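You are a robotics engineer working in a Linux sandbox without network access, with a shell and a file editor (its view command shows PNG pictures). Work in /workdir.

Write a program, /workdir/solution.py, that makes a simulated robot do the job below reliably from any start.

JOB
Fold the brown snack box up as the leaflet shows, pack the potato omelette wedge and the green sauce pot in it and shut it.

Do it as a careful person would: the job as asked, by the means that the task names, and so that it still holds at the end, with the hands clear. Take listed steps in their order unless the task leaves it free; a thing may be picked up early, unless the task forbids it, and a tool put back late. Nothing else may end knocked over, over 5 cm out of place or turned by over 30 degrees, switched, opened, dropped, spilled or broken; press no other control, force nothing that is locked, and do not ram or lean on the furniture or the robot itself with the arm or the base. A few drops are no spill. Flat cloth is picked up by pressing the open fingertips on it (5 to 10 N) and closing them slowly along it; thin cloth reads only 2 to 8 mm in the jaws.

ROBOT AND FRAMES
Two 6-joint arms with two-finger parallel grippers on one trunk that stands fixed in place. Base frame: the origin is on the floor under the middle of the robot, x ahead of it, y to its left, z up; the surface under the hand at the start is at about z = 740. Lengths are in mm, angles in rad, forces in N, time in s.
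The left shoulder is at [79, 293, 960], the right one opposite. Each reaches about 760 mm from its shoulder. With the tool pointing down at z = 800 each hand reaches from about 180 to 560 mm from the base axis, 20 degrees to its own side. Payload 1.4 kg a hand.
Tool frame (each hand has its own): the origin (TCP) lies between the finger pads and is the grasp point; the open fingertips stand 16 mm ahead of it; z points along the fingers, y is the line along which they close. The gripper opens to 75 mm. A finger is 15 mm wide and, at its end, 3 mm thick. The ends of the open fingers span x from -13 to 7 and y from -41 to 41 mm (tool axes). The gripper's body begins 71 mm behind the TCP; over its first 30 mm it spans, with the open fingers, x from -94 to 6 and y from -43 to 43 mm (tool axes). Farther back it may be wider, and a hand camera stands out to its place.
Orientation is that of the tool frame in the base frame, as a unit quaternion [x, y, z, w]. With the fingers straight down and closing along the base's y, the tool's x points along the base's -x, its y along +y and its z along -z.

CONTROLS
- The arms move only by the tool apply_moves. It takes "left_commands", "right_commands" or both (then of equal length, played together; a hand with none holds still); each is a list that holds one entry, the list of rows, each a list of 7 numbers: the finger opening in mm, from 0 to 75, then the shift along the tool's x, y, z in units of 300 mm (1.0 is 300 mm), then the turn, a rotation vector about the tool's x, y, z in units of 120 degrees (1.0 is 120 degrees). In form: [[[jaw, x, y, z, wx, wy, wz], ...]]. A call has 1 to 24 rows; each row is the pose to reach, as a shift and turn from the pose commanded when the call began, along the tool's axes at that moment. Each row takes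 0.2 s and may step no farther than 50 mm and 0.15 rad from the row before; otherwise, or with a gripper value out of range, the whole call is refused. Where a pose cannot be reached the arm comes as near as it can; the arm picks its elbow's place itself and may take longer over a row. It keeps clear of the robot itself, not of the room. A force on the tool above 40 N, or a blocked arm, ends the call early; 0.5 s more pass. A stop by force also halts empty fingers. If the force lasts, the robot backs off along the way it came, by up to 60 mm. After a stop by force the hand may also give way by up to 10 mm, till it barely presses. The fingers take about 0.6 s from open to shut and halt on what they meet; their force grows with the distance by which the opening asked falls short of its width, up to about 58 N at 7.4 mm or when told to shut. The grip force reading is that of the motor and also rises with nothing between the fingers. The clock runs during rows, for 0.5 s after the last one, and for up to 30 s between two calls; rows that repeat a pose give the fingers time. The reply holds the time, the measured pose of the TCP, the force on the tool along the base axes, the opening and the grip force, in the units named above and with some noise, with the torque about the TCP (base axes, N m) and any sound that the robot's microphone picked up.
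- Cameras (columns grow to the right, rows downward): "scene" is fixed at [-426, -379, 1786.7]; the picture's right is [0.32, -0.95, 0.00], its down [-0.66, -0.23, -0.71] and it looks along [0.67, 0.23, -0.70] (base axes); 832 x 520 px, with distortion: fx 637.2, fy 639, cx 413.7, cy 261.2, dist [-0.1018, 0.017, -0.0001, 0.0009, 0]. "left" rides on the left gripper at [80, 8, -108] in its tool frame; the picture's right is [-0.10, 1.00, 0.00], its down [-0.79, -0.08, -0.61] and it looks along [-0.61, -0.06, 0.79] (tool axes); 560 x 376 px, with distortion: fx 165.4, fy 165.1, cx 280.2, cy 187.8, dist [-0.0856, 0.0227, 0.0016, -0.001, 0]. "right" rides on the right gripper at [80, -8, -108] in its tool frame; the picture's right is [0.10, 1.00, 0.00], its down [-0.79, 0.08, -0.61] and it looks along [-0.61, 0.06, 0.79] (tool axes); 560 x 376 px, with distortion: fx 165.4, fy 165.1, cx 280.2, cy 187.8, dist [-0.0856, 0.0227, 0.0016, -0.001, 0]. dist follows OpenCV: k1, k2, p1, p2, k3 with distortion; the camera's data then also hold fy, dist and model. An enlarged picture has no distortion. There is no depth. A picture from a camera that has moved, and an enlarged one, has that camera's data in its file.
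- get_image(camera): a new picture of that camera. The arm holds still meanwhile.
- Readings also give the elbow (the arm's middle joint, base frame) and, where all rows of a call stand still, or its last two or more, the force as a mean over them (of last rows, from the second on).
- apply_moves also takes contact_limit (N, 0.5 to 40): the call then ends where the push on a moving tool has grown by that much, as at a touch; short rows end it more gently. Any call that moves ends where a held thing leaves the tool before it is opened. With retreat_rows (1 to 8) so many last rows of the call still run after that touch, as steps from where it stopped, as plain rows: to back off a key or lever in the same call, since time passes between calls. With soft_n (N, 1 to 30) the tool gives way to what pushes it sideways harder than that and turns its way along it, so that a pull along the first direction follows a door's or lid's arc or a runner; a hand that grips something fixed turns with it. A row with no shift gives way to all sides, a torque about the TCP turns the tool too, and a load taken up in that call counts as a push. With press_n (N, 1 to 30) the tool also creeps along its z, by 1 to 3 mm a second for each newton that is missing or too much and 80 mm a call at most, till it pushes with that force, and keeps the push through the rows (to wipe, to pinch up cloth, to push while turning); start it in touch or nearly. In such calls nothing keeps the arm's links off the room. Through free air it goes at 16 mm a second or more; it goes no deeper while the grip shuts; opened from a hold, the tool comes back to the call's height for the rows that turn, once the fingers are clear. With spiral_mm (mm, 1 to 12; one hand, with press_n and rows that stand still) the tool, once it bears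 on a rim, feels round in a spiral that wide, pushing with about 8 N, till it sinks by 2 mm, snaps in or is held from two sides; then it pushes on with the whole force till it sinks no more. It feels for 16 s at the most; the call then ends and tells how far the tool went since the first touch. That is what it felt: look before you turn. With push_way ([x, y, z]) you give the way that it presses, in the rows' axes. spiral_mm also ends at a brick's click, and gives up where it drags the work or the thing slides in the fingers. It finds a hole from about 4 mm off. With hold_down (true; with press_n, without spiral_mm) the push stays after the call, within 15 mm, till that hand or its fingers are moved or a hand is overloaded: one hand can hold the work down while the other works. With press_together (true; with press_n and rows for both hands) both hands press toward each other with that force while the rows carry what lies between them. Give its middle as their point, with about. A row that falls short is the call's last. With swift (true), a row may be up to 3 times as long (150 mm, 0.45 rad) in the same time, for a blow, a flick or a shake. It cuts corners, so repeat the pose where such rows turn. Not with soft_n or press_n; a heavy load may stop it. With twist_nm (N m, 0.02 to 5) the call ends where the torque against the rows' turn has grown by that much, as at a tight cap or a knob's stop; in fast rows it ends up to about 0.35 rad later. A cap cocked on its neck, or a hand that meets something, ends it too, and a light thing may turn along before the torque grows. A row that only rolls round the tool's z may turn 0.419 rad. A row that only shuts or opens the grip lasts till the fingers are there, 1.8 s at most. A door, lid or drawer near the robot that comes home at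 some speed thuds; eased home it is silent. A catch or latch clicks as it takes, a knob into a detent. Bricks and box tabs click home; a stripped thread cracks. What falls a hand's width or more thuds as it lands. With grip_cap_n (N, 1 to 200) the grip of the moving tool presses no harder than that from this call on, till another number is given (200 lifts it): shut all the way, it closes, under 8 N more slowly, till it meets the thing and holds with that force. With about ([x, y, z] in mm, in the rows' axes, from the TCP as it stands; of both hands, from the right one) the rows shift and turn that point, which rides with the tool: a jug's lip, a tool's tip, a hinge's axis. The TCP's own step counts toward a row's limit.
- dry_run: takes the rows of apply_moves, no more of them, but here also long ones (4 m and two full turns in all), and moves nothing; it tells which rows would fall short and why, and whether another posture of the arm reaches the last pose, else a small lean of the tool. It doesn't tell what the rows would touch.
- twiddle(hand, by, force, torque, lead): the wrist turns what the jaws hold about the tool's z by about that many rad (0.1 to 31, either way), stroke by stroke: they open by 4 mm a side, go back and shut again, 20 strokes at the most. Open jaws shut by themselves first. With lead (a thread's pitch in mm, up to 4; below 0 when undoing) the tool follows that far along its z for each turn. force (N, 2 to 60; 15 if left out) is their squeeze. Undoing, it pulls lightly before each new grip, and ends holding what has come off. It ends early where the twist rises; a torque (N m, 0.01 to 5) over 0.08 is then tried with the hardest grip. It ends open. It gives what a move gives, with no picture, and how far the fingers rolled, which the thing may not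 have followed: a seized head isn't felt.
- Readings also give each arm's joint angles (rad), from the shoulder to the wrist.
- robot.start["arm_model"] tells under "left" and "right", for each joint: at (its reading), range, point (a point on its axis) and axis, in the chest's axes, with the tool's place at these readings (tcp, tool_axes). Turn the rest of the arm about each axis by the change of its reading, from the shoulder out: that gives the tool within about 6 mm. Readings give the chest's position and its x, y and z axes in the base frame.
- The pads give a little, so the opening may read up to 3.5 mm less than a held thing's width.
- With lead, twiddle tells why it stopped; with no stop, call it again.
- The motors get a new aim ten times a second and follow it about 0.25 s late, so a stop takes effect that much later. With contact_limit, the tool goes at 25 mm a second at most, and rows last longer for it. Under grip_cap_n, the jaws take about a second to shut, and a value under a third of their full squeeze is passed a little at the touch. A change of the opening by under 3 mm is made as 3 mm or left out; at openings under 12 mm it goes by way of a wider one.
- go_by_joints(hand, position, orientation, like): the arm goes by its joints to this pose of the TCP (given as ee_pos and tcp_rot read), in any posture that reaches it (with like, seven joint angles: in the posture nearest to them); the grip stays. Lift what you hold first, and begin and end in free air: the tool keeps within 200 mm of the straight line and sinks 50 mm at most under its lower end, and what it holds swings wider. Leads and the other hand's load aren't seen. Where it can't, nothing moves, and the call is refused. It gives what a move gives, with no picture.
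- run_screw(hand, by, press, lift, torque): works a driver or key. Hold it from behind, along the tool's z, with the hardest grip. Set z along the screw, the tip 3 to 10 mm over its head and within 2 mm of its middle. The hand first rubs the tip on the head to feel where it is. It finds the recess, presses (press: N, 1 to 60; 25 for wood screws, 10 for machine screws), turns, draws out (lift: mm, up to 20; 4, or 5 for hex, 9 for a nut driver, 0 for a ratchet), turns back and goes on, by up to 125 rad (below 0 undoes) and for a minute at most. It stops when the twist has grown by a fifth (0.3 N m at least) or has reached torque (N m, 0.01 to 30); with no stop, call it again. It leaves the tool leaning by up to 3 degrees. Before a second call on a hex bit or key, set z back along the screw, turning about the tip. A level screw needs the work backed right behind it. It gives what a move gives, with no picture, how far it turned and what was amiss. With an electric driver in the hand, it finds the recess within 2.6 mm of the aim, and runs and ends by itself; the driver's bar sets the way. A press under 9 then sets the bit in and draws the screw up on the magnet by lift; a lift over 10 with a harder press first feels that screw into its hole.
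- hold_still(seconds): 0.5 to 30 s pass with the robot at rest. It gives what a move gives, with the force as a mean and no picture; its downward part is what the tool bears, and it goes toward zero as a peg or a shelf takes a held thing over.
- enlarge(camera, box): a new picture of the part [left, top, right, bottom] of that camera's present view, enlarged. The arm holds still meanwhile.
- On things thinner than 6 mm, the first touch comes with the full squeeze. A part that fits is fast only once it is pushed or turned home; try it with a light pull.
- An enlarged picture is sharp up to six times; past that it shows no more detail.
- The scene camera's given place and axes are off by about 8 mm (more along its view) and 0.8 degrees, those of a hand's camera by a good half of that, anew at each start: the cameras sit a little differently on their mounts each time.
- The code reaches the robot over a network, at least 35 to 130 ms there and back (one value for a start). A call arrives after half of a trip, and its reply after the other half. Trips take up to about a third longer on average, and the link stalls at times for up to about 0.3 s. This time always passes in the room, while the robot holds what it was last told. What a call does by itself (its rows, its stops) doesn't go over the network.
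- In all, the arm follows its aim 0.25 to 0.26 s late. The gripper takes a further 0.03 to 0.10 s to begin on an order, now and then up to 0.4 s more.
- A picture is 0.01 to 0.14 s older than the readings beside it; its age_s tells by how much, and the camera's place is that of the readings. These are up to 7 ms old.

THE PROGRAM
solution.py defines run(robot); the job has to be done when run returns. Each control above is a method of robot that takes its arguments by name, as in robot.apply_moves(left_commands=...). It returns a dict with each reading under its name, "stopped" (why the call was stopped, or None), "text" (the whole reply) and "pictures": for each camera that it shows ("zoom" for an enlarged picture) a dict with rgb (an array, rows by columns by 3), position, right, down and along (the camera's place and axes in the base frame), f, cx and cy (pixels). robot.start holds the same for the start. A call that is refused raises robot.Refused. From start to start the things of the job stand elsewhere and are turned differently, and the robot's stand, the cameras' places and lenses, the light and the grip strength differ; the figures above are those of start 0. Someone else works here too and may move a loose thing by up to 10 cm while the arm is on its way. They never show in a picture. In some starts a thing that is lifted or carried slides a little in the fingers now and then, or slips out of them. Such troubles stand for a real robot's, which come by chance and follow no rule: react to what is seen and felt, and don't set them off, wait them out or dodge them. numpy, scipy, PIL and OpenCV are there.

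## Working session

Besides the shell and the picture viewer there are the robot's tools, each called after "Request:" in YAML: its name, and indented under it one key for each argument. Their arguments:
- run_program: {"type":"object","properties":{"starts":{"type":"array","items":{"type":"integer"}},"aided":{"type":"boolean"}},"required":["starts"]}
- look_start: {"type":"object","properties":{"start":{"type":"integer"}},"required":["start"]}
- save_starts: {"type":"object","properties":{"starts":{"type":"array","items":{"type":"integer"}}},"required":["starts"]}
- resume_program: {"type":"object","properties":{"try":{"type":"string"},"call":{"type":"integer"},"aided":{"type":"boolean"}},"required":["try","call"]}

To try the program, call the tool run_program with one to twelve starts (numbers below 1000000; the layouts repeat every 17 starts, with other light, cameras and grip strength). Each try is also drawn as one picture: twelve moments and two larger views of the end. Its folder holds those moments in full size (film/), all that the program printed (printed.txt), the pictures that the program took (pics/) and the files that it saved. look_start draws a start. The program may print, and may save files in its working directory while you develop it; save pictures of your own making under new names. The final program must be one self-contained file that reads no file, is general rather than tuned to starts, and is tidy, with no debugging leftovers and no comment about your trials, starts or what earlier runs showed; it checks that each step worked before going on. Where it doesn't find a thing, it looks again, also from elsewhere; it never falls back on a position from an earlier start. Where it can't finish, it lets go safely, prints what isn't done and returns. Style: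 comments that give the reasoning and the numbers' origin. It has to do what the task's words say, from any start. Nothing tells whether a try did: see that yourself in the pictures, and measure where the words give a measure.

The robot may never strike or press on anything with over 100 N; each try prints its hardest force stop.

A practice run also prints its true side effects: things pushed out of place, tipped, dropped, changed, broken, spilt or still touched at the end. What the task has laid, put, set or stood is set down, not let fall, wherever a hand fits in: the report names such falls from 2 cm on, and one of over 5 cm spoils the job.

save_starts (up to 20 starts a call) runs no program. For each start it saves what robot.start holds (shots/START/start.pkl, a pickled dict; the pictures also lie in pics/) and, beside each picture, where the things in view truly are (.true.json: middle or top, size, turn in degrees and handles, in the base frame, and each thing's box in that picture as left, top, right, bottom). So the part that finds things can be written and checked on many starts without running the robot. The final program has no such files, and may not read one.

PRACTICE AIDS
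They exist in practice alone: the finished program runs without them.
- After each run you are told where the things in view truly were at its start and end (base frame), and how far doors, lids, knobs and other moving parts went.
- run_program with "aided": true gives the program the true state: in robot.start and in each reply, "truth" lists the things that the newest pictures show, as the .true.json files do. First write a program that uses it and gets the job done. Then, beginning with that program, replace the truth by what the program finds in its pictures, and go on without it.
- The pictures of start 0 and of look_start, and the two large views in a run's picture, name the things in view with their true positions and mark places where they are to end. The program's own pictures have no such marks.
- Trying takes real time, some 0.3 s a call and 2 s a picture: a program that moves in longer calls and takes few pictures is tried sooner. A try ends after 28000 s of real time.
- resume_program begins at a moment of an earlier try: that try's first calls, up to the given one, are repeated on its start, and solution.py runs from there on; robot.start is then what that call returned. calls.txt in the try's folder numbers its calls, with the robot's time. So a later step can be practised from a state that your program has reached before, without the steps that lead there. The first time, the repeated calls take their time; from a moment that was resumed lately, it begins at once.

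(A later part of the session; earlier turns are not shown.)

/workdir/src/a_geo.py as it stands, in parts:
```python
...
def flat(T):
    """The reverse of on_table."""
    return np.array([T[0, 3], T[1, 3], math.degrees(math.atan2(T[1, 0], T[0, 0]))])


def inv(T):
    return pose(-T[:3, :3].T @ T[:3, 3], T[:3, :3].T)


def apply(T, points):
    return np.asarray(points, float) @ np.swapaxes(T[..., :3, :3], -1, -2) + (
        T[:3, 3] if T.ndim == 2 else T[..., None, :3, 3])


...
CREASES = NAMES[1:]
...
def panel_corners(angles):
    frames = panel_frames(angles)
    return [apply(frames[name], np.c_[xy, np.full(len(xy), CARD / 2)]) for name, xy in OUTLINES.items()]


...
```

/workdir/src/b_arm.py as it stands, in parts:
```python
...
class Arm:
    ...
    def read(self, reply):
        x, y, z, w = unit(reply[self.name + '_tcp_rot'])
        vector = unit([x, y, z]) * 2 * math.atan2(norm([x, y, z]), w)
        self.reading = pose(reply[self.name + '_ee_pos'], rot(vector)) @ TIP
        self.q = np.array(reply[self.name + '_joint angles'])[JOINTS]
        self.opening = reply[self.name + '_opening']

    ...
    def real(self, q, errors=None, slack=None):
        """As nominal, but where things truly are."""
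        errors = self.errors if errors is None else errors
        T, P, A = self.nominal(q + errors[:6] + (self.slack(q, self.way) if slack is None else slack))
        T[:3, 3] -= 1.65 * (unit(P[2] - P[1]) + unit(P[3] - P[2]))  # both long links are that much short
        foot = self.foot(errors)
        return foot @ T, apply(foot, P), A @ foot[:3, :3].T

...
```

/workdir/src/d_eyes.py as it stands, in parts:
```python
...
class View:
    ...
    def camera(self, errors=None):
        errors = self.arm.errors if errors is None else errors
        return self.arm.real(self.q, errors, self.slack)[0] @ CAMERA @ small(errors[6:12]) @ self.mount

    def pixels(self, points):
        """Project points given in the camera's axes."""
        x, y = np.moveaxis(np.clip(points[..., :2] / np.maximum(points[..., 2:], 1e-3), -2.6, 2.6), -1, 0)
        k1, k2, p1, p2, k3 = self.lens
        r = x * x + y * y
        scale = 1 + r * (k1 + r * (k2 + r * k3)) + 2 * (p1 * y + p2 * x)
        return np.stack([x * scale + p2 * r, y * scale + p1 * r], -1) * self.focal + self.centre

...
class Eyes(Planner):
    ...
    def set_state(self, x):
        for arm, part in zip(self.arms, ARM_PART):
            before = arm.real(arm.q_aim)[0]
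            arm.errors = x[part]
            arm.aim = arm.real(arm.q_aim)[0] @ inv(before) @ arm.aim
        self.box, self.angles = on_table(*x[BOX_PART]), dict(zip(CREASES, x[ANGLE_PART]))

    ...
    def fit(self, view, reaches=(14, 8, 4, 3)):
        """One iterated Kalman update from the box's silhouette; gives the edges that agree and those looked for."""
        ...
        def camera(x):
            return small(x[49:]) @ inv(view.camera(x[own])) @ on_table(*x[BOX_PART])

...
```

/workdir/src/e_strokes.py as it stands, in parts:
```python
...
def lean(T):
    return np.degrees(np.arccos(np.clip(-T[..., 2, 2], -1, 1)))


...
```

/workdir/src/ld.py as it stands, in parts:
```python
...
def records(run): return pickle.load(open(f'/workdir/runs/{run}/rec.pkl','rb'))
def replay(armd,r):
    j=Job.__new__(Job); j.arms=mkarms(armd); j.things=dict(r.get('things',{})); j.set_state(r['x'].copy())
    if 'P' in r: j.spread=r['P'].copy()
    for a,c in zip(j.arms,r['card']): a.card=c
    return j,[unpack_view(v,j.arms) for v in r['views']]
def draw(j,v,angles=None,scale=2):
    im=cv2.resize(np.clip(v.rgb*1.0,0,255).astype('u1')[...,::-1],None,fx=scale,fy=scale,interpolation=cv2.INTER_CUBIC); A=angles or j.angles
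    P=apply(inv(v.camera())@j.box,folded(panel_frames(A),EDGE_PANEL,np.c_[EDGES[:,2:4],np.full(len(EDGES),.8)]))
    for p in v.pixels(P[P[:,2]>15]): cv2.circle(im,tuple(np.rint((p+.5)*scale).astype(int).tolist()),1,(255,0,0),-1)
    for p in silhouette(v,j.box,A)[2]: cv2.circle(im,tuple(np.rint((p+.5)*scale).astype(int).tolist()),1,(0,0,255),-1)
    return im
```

View /workdir/runs/045_start15/film.png

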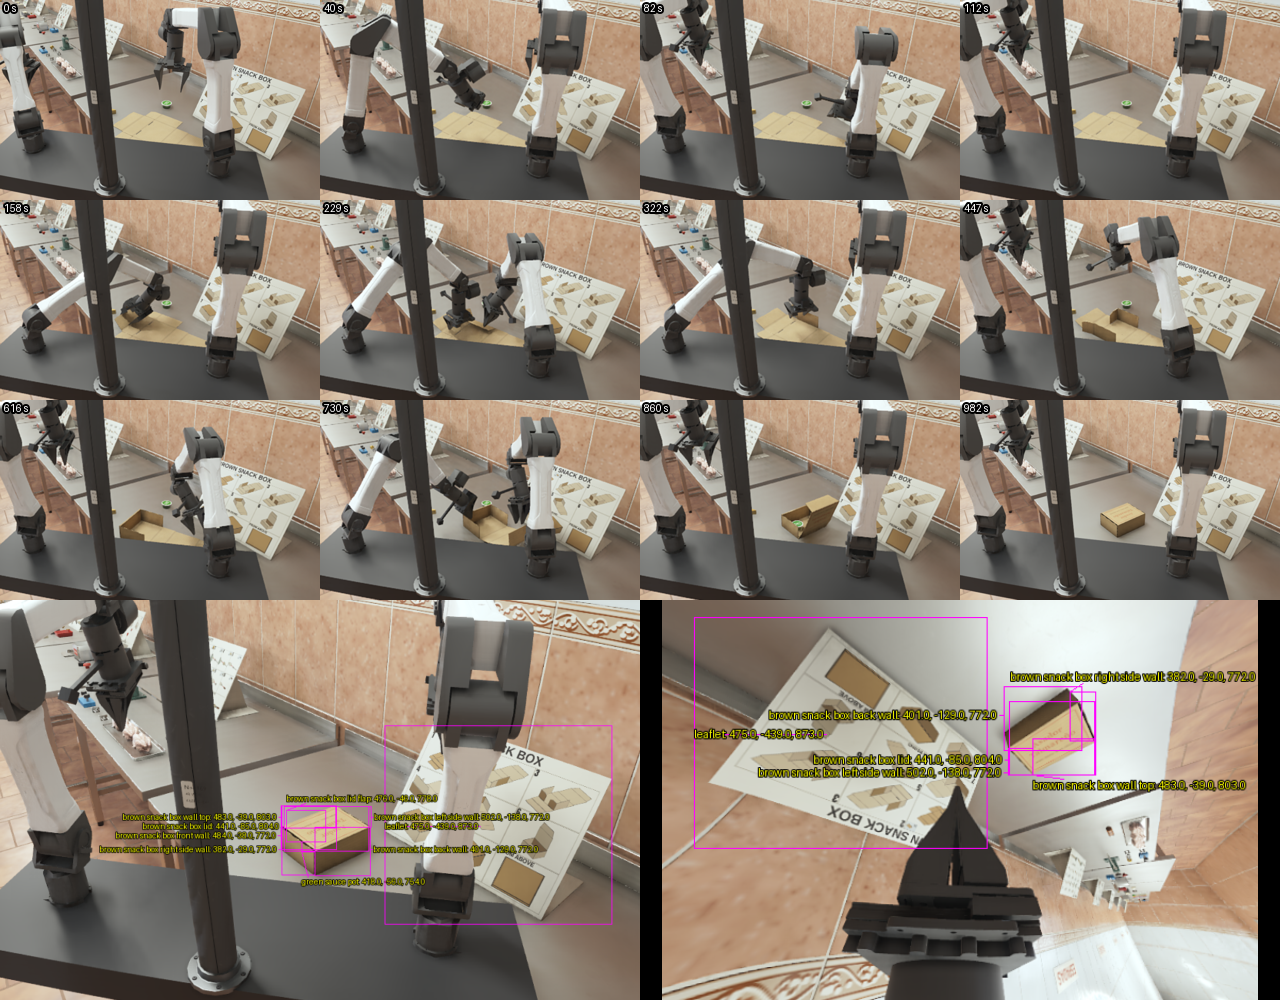

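```bash
cd /workdir; cat runs/045_start15/log.txt | cut -c1-150 | awk '/== .*fold_front/{f=1} f' | grep -v "^ *[0-9]* sweep" | sed 's/  */ /g' | head -170
```

```text
== 229 t499 fold_front | wall+=87 wall-=88 ear+=93 ear-=97 inner=19 | true wall+=87 wall-=88 ear+=93 ear-=97 inner=19
 232 see [] 1 155/159 [393.4 -61.3 -30.2] [384 -63 -30 t0] 
 233 press r [ -1. -97. 0.] err [-1. -2. -1.] jaw 59 | [384 -63 -30 t0]
 234 drag r [-34. -53. 0.] err [ 0. 2. -1.] jaw 60 | [365 -3 -20 t0]
 235 drag r [-35. -53. 1.] err [-1. 7. -1.] jaw 59 | [365 -3 -20 t0]
 236 drag r [ 1. -99. 0.] err [ 3. -2. -1.] jaw 59 | [365 -3 -20 t0]
 237 let_up r [ -2. -97. 7.] err [-1. -0. -3.] jaw 60 | [365 -2 -20 t0]
 238 withdraw r [ 20. -116. 84.] err [-1. 1. 1.] jaw 60 | [365 -2 -20 t0]
 239 see [] 1 148/151 [373.2 -0.7 -20.3] [365 -2 -20 t0] 
 plan left room 6 cpu 5 z[ 0. -0.7 -0.7]x[-1. 0. -0.] z[-0.3 0.6 -0.8]x[ 0.4 -0.7 -0.6] z[-0.2 0.5 -0.9]x[ 0. -0.9 -0.5]
 242 see [] 1 100/129 [373. 0.3 -20.2] [365 -2 -20 t0] 
 243 press r [ -1. -49. 2.] err [-1. -4. -3.] jaw 49 | [365 -2 -20 t0]
 245 see [] 1 186/201 [374.2 -0.9 -19.9] [365 -2 -20 t0] 
 246 fold_front l [-38. 176. 4.] err [-3. -0. -2.] jaw 0 | [365 -2 -20 t0]
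 247 fold_front l [-37. 122. 79.] err [-2. -2. -1.] jaw 51 | front=49 top=9 inner=35 [365 -2 -20 t0]
 248 fold_front l [-36. 57. 84.] err [-1. -5. 3.] jaw 51 | front=90 top=13 inner=48 [365 -2 -20 t0]
 249 fold_front l [-30. 58. 36.] err [ 5. -9. 5.] jaw 26 | wall+=90 wall-=90 ear+=90 ear-=90 inner=140 [365 -2 -20 t0]
 250 fold_front l [-30. 56. 36.] err [ 5. -3. 5.] jaw 12 | top=31 inner=134 [365 -2 -20 t0]
 251 fold_front l [-31. 59. 36.] err [ 4. -0. 4.] jaw 5 | top=52 inner=127 [365 -2 -20 t0]
 252 let_up r [ -5. -48. 7.] err [-3. -4. -6.] jaw 50 | [365 -2 -20 t0]
 253 withdraw r [ 9. -71. 86.] err [ 1. 1. -1.] jaw 50 | [365 -2 -20 t0]
 255 see [] 1 43/84 [372.4 -3.7 -19.9] [365 -2 -20 t0] 
 256 press_ridge r [64. 58. 68.] err [-0. -0. 1.] jaw 0 | top=53 inner=126 [365 -2 -20 t0]
 257 press_ridge l [-30. 62. 36.] err [ 5. -1. 4.] jaw 6 | [366 -2 -20 t0]
 258 press_ridge r [63. 55. 63.] err [-1. -3. -4.] jaw 0 | top=54 inner=125 [366 -2 -20 t0]
 259 press_ridge r [63. 54. 62.] err [-1. -4. -5.] jaw 0 | [366 -2 -20 t0]
 260 press_ridge r [63. 54. 61.] err [-1. -4. -6.] jaw 0 | [366 -2 -20 t0]
 261 press_ridge r [63. 54. 60.] err [-1. -5. -7.] jaw 0 | top=55 [366 -2 -20 t0]
 262 press_ridge r [62. 53. 60.] err [-2. -6. -7.] jaw 0 | inner=124 [366 -2 -20 t0]
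 ! 263 None heard: click, click
 263 press_ridge r [61. 52. 57.] err [ -3. -9. -10.] jaw 0 | top=89 inner=91 [366 -2 -20 t0]
 264 press_ridge r [63. 56. 61.] err [-1. -5. -6.] jaw 0 | front=90 [366 -2 -20 t0]
 265 press_ridge l [-30. 62. 35.] err [ 5. -1. 4.] jaw 6 | [366 -2 -20 t0]
 266 press_ridge r [ 64. 57. 106.] err [ 0. -1. -1.] jaw 0 | [366 -2 -20 t0]
 268 let_go l [-30. 62. 34.] err [ 4. -1. 3.] jaw 40 | top=88 [366 -3 -20 t0]
 269 withdraw l [ -6. 58. 105.] err [-1. 1. -1.] jaw 40 | [366 -3 -20 t0]
 274 see ['front'] 2 289/323 [374. -7.1 -19.9] [366 -3 -20 t0] {'front': '85/90', 'top': '92/88'} 
== 274 t592 lift flap | wall+=90 wall-=90 ear+=90 ear-=90 front=90 top=88 inner=92 | true wall+=90 wall-=90 ear+=90 ear-=90 front=90 top=88 inner=92
 plan right room 15 cpu 0 z[ 0. 0. -1.]x[-1. -0. -0.]
 276 see [] 1 151/177 [375. -2.9 -19.8] [366 -3 -20 t0] 
 277 press r [ 23. -263. -1.] err [-2. -2. -1.] jaw 75 | [366 -3 -20 t0]
 278 lift r [ 22. -263. -1.] err [-3. -2. -2.] jaw 73 | [366 -3 -20 t0]
 279 lift r [ 23. -261. 0.] err [-2. 2. -3.] jaw 69 | flap=2 [366 -4 -20 t0]
 281 lift r [ 23. -247. 11.] err [ -2. 8. -11.] jaw 44 | flap=13 [366 -3 -20 t0]
 282 lift r [ 25. -254. 70.] err [-0. 2. -2.] jaw 51 | [367 -3 -20 t0]
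 284 see ['flap'] 1 187/196 [375.2 -3.5 -20. ] [367 -3 -20 t0] 
== 284 t619 fold flap | wall+=90 wall-=90 ear+=90 ear-=90 front=90 top=88 inner=92 flap=13 | true wall+=90 wall-=90 ear+=90 ear-=90 front=90 top=88 in
 plan right room 20 cpu 0 z[-0.6 0. -0.8]x[0. 1. 0.] z[ 0. 0. -1.]x[0.7 0.7 0. ]
 288 see [] 1 158/161 [375.4 -2.7 -19.7] [367 -3 -20 t0] 
 289 press l [-31. -97. -2.] err [-6. 3. -3.] jaw 50 | [367 -3 -20 t0]
 292 see [] 1 62/62 [374.7 -3.6 -19.7] [367 -3 -20 t0] 
 296 fold r [ -2. -259. 38.] err [-2. 0. -2.] jaw 0 | flap=104 [367 -3 -20 t0]
 297 withdraw r [ -21. -282. 113.] err [-2. 0. -1.] jaw 0 | [367 -3 -20 t0]
 298 let_up l [-29. -94. 3.] err [-4. 5. -7.] jaw 50 | [367 -3 -20 t0]
 299 withdraw l [-25. -97. 88.] err [-0. 2. -2.] jaw 50 | [367 -3 -20 t0]
 304 see ['flap'] 1 153/190 [375. -6.9 -20.1] [367 -3 -20 t0] {'flap': '108/103'} 
== 304 t679 raise_lid | wall+=90 wall-=90 ear+=90 ear-=90 front=90 top=88 inner=92 flap=103 | true wall+=90 wall-=90 ear+=90 ear-=90 front=90 top=88 i
 306 see [] 1 185/211 [375.9 -2.8 -20.1] [367 -3 -20 t0] 
 307 grip_wall r [-36. 58. 28.] err [-1. -1. -2.] jaw 6 | inner=93 [366 -4 -20 t0]
 308 drag r [89. 7. 30.] err [ 2. -0. -0.] jaw 6 | [438 -94 -44 t0]
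 309 drag r [87. 6. 28.] err [ 3. -1. -2.] jaw 6 | [435 -95 -44 t0]
 310 let_go r [-36. 57. 29.] err [ 0. -1. -1.] jaw 30 | top=86 [435 -95 -44 t0]
 311 withdraw r [-65. 63. 98.] err [-0. -3. -6.] jaw 30 | [435 -95 -44 t0]
 312 see [] 1 184/216 [443.5 -94.5 -44.6] [435 -95 -44 t0] 
 plan left room 2 cpu 10 z[ 0.7 -0. -0.7]x[-0.7 0. -0.7] z[ 0. -0.2 -1. ]x[-1. 0. 0.] z[-0.4 0.6 -0.7]x[-0.9 -0.1 0.4] z[-0.1 0.2 -1. ]x[-1.
 315 see [] 1 192/208 [443.5 -93.7 -44.2] [435 -95 -44 t0] 
 316 grip_wall l [-38. 57. 28.] err [-3. -3. -2.] jaw 6 | inner=94 [433 -97 -44 t0]
 317 raise_lid l [-39. 57. 28.] err [-4. -2. -2.] jaw 6 | [433 -97 -44 t0]
 319 see [] 1 131/160 [441.1 -95.8 -44. ] [433 -97 -44 t0] 
 320 raise_lid r [ -2. -235. 27.] err [-2. -1. -3.] jaw 2 | [433 -98 -44 t0]
 321 raise_lid r [ -1. -212. 100.] err [-1. -1. -0.] jaw 2 | back=20 lid=5 flap=92 [433 -98 -44 t1]
 322 raise_lid r [ -0. -203. 123.] err [-0. -1. -1.] jaw 30 | back=15 flap=94 [433 -98 -44 t0]
 326 see ['back', 'lid'] 2 275/429 [442.9 -94.2 -43.9] [433 -98 -44 t0] {'lid': '0/5', 'flap': '102/94'} 
 328 see [] 1 137/187 [443.7 -96. -44.1] [433 -98 -44 t0] 
 330 raise_lid r [ -4. -54. 100.] err [-4. -5. -2.] jaw 0 | back=91 lid=11 [435 -96 -43 t1]
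 331 raise_lid r [ -1. -101. 119.] err [-1. -2. -3.] jaw 0 | [435 -96 -43 t0]
 335 see ['back', 'lid'] 2 187/207 [443.4 -94. -43.6] [435 -96 -43 t0] 
 337 see [] 1 93/120 [442. -95.8 -43.4] [435 -96 -43 t0] 
 338 raise_lid r [ 0. -65. 153.] err [ 0. 0. -1.] jaw 0 | back=62 lid=8 flap=100 [435 -96 -43 t0]
 340 raise_lid r [ -0. -1. 209.] err [-0. -1. -2.] jaw 0 | [435 -96 -44 t0]
 341 let_go l [-37. 61. 28.] err [-2. -2. -2.] jaw 30 | top=85 [435 -96 -44 t0]
 342 withdraw l [-65. 53. 103.] err [-2. -3. -1.] jaw 30 | [435 -96 -43 t0]
 347 see ['back', 'lid'] 2 368/435 [443.8 -95.9 -43.1] [435 -96 -43 t0] 
== 347 t788 pack pot | wall+=90 wall-=90 ear+=90 ear-=90 front=90 top=85 inner=94 back=62 lid=8 flap=100 | true wall+=90 wall-=90 ear+=90 ear-=90 fron
 349 pot 0.81 [617.5 -80. 0. ] (array([610., -80., 752.]), 157)
 350 take_up r [122. 138. 41.] err [ 1. -1. -0.] jaw 75 | [435 -96 -43 t0]
 351 pot 0.44 [620.5 -78.5 0. ] (array([610., -80., 752.]), 157)
 352 take_up r [123. 141. 9.] err [-0. -2. 1.] jaw 75 | [435 -96 -43 t0]
 353 take_up r [122. 142. 9.] err [-0. -1. 2.] jaw 60 | [435 -96 -43 t0]
 354 take_up r [123. 145. 10.] err [0. 2. 3.] jaw 52 | [435 -96 -43 t0]
 355 take_up r [123. 140. 99.] err [-0. -3. -8.] jaw 52 | [435 -96 -43 t0]
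 357 see [] 1 157/228 [442.1 -96.5 -43.3] [435 -96 -43 t0] 
 358 set_down r [-27. 10. 26.] err [-3. -2. -2.] jaw 52 | [435 -96 -43 t0]
 359 set_down r [-26. 13. 11.] err [-2. 1. 3.] jaw 52 | [434 -95 -44 t0]
 360 release_load r [-25. 11. 8.] err [-2. -1. -0.] jaw 62 | [433 -91 -43 t0]
 361 release_load r [-25. 12. 106.] err [-1. 1. -2.] jaw 62 | [433 -91 -43 t0]
 364 see [] 1 147/193 [441.3 -90. -43.1] [433 -91 -43 t0] 
 364 pot 0.67 [415.8 -64.5 0. ] (array([409., -63., 754.]), 116)
== 364 t819 pack wedge | wall+=90 wall-=89 ear+=90 ear-=90 front=90 top=85 inner=94 back=62 lid=8 flap=100 | true wall+=90 wall-=89 ear+=90 ear-=90 fr
 368 wedge 0.87 [500.5 203. 99. ] (array([493., 197., 752.]), 100)
 369 take_up l [-160. 258. 41.] err [-1. 1. 0.] jaw 65 | [433 -91 -43 t0]
 370 wedge 0.73 [500.5 203. 102. ] (array([493., 197., 752.]), 100)
 371 take_up l [-162. 258. 6.] err [-3. 1. -1.] jaw 65 | [433 -91 -43 t0]
 372 take_up l [-162. 257. 6.] err [-3. 0. -1.] jaw 49 | [433 -91 -43 t0]
 373 take_up l [-162. 258. 6.] err [-3. 1. -1.] jaw 42 | [433 -91 -43 t0]
 ! 374 stopped in row 3 (left hand): the held thing left the tool; the commanded pose is now the measured one
 RECOVER a move fell short (stopped in row 3 (left hand): the held thing left the tool; the commanded pose is now the measured one)
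 377 recover l [-160. 256. 11.] err [-1. -1. 5.] jaw 39 | [433 -91 -43 t0]
 378 release_load l [-158. 256. 11.] err [ 1. -1. 4.] jaw 49 | [433 -91 -43 t0]
 379 release_load l [-159. 257. 103.] err [ 0. 0. -3.] jaw 49 | [433 -91 -43 t0]
 380 let_go l [-158. 258. 106.] err [ 1. 1. -1.] jaw 65 | [433 -91 -43 t0]
 381 withdraw l [-233. 280. 128.] err [-1. 1. -2.] jaw 65 | [433 -91 -43 t0]
 396 see [] 6 1090/1268 [441. -91. -43.1] [433 -91 -43 t0] 
 396 wedge 0.48 [496. 200. 96.] (array([494., 195., 752.]), 95)
== 396 t875 pack wedge | wall+=90 wall-=89 ear+=90 ear-=90 front=90 top=85 inner=94 back=62 lid=8 flap=100 | true wall+=90 wall-=89 ear+=90 ear-=90 fr
 398 wedge 0.66 [500.5 206. 96. ] (array([494., 195., 752.]), 95)
 399 take_up l [-157. 256. 41.] err [-2. 1. -1.] jaw 65 | [433 -91 -43 t0]
 400 wedge 0.64 [500.5 204.5 96. ] (array([494., 195., 752.]), 95)
 401 take_up l [-157. 252. 6.] err [-3. -2. -2.] jaw 65 | [433 -91 -43 t0]
 402 take_up l [-156. 252. 6.] err [-2. -2. -2.] jaw 49 | [433 -91 -43 t0]
 403 take_up l [-156. 252. 6.] err [-2. -2. -2.] jaw 43 | [433 -91 -43 t0]
 404 take_up l [-157. 255. 104.] err [-3. 1. -4.] jaw 43 | [433 -91 -43 t0]
 406 see [] 1 113/136 [440.7 -89.7 -43. ] [433 -91 -43 t0] 
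 407 set_down l [ 27. -18. 24.] err [-5. -2. -5.] jaw 43 | [433 -91 -43 t0]
 408 set_down l [ 27. -18. 7.] err [-4. -2. -2.] jaw 43 | [433 -91 -43 t0]
 409 release_load l [ 29. -18. 7.] err [-3. -1. -2.] jaw 53 | [433 -91 -43 t0]
 410 release_load l [ 32. -14. 107.] err [-0. 2. -2.] jaw 53 | [433 -91 -43 t0]
 414 see [] 1 143/186 [440.7 -89.5 -42.8] [433 -91 -43 t0] 
 414 wedge 0.64 [ 449.7 -136. 108. ] (array([ 440., -132., 754.]), 110)
== 414 t915 shut | wall+=90 wall-=89 ear+=90 ear-=90 front=90 top=85 inner=94 back=62 lid=8 flap=100 | true wall+=90 wall-=89 ear+=90 ear-=90 front=90
 plan left room 9 cpu 0 z[ 0.4 -0.6 -0.7]x[ 0.3 -0.6 0.7] z[ 0. 0.6 -0.8]x[-1. 0. 0.]
 418 see [] 1 160/176 [441. -90.2 -42.9] [433 -91 -43 t0] 
 419 shut l [-4. 65. 43.] err [-4. -1. -7.] jaw 0 | [431 -92 -43 t0]
 421 see [] 1 82/134 [441. -90.7 -43. ] [431 -92 -43 t0] 
 422 shut r [ 0. -16. 106.] err [ 0. -2. -2.] jaw 0 | back=91 lid=42 [435 -88 -43 t0]
 423 shut l [ -2. 48. 106.] err [-2. -1. -4.] jaw 0 | flap=109 [436 -88 -43 t0]
 424 shut r [ 1. 2. 82.] err [1. 1. 1.] jaw 0 | lid=70 flap=115 [437 -87 -43 t0]
 424 shut l [ 0. 58. 71.] err [ 0. 2. -1.] jaw 0 | [437 -87 -43 t0]
 425 shut l [-23. 94. 109.] err [-1. 1. -4.] jaw 0 | flap=103 [437 -87 -43 t0]
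 426 see ['lid', 'flap'] 1 180/188 [444.8 -87.1 -42.6] [437 -87 -43 t0] {'flap': '86/103'} 
 428 shut r [ 2. 5. 65.] err [2. 1. 1.] jaw 0 | lid=87 [441 -84 -43 t0]
 429 shut r [ 2. 5. 65.] err [2. 1. 1.] jaw 0 | [442 -84 -43 t0]
 430 shut r [ 2. 5. 64.] err [2. 1. 0.] jaw 0 | [442 -84 -43 t0]
 431 shut r [ 2. 4. 63.] err [ 2. 0. -1.] jaw 0 | [442 -84 -43 t0]
 432 let_up r [ 0. 4. 67.] err [ 0. -0. -5.] jaw 0 | [442 -84 -43 t0]
 433 withdraw r [ 2. 5. 149.] err [ 2. 1. -2.] jaw 0 | [442 -84 -43 t0]
 441 see ['lid'] 2 391/484 [450.4 -82.7 -42.5] [442 -84 -43 t0] {'flap': '90/103'} 
== 441 t980 None | wall+=90 wall-=89 ear+=90 ear-=90 front=90 top=85 inner=94 back=91 lid=88 flap=103 | true wall+=90 wall-=89 ear+=90 ear-=90 front=9
```

```bash
cd /workdir
cd src; cat > v.py <<'E'
# python v.py run n [n...] : overlay of the fitted model (blue all, red silhouette) on the pictures of those records
exec(open('/workdir/src/ld.py').read())
armd,R=records(sys.argv[1]); ims=[]
for n in sys.argv[2:]:
  for r in R:
    if r['n']==int(n) and 'after' in r:
        j,V=replay(armd,r); j.set_state(r['after'].copy())
        for v in V[:3]:
            im=draw(j,v,None,3); P=v.pixels(apply(inv(v.camera())@j.box,np.concatenate(panel_corners(j.angles))))*3
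            lo=np.clip(P.min(0)-40,0,None).astype(int); hi=(P.max(0)+40).astype(int); im=im[lo[1]:hi[1],lo[0]:hi[0]]
            k=min(640/im.shape[1],480/im.shape[0]); im=cv2.resize(im,None,fx=k,fy=k,interpolation=cv2.INTER_AREA); o=np.zeros((480,640,3),'u1'); o[:im.shape[0],:im.shape[1]]=im[:480,:640]; cv2.putText(o,n,(4,20),0,.7,(0,255,255),2); ims.append(o)
while len(ims)%2: ims.append(ims[0]*0)
cv2.imwrite('/workdir/v.png',np.vstack([np.hstack(ims[i:i+2]) for i in range(0,len(ims),2)]))
E
python v.py 045_start15 274 426 441 304
```

```text
(no output)
```

View /workdir/v.png

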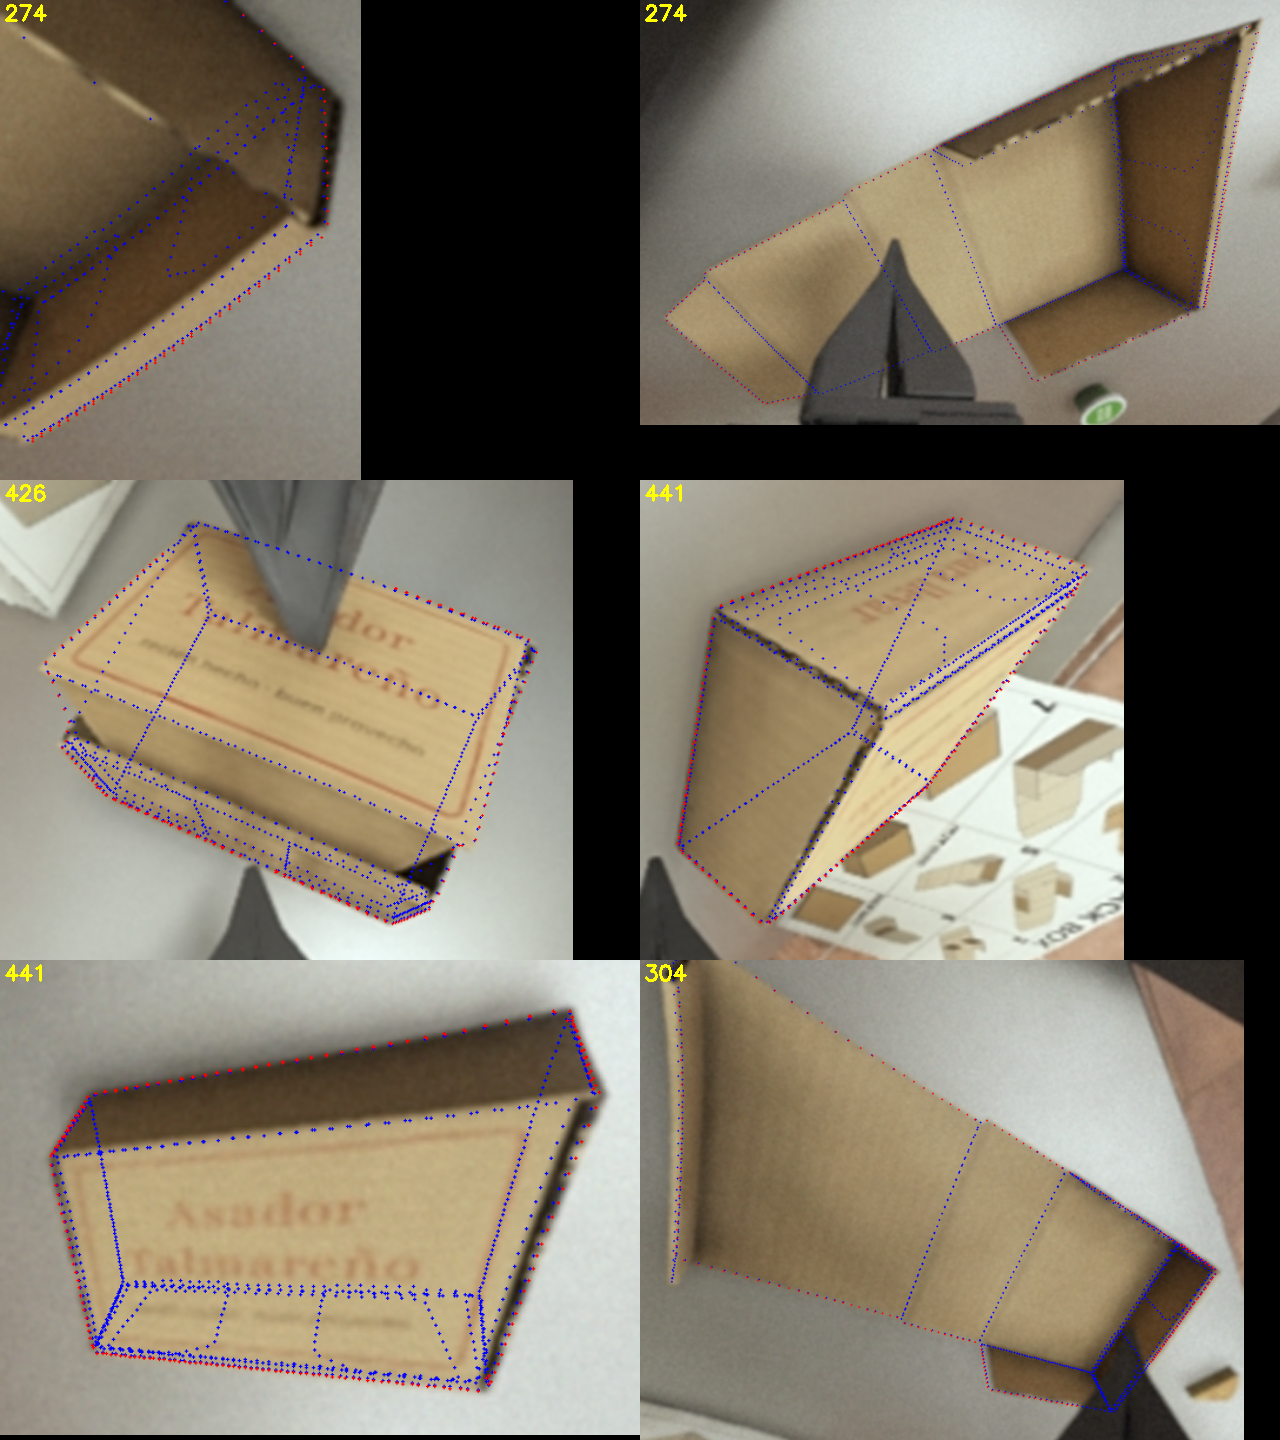

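```bash
cd /workdir/src; cat > t.py <<'E'
exec(open('/workdir/src/ld.py').read())
armd,R=records(sys.argv[1]); fin=[r for r in R if 'after' in r][-1]['after']; out=[]
for r in R:
    if 'after' not in r or len(r['views'])>2: continue
    j,V=replay(armd,r); b=r['T']['box']; tb=np.array([*b['centre'][:2],(b['yaw']+360)%360-180])
    for v in V:
        x=r['after'].copy(); x[:36]=fin[:36]; x[39:]=[r['A'].get(n,a) for n,a in zip(CREASES,x[39:])]; j.set_state(x)
        j.spread=np.diag(np.r_[[1e-6]*36,10,10,3,[.3]*10]**2); a,s=j.fit(v)
        d=flat(j.box)-tb; out.append((r['n'],v.arm.name[0],a,s,d,lean(v.arm.real(v.q)[0]),v.q,np.sqrt(np.diag(j.spread)[36:39]),r['ranges'] is not None))
m=np.median([o[4] for o in out],0); print(m)
for o in out:
    if abs(o[4]-m).max()>1.8: print(o[0],o[1],o[2],o[3],o[4]-m,'lean %.0f'%o[5],o[6],'sd',o[7],o[8])
print(len(out),np.std([o[4] for o in out],0))
E
OMP_NUM_THREADS=1 python t.py 045_start15
```

```text
[ 8.4  1.2 -0.1]
255 r 52 86 [-1.2 -3.   0.1] lean 32 [ 0.6  0.8  1.1  0.9  1.1 -0.7] sd [0.5 0.8 0.5] False
274 r 66 83 [ 9.  -3.3  0.3] lean 36 [1.1 0.6 1.4 0.6 1.5 0.4] sd [0.9 0.6 0.1] True
274 r 228 243 [ 1.9  0.2 -0.3] lean 12 [0.5 0.3 2.2 0.6 1.4 1.3] sd [0.4 0.6 0.1] True
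284 r 183 197 [-0.3 -2.2  0.1] lean 24 [0.5 0.8 1.5 1.2 1.3 0.2] sd [0.5 0.6 0.1] True
328 r 141 182 [ 2.6 -0.8 -0.3] lean 46 [-0.6  0.3  2.3  0.9  0.9 -0. ] sd [1.  1.  0.2] False
337 r 101 122 [-2.6 -2.5 -0.4] lean 12 [0.4 0.8 0.9 1.3 1.4 1.1] sd [0.6 0.6 0.2] False
347 r 168 205 [-2.1 -3.  -0.1] lean 36 [0.6 0.1 1.8 0.8 1.1 0.3] sd [0.6 0.6 0.2] True
67 [1.4 1.  0.3]
```

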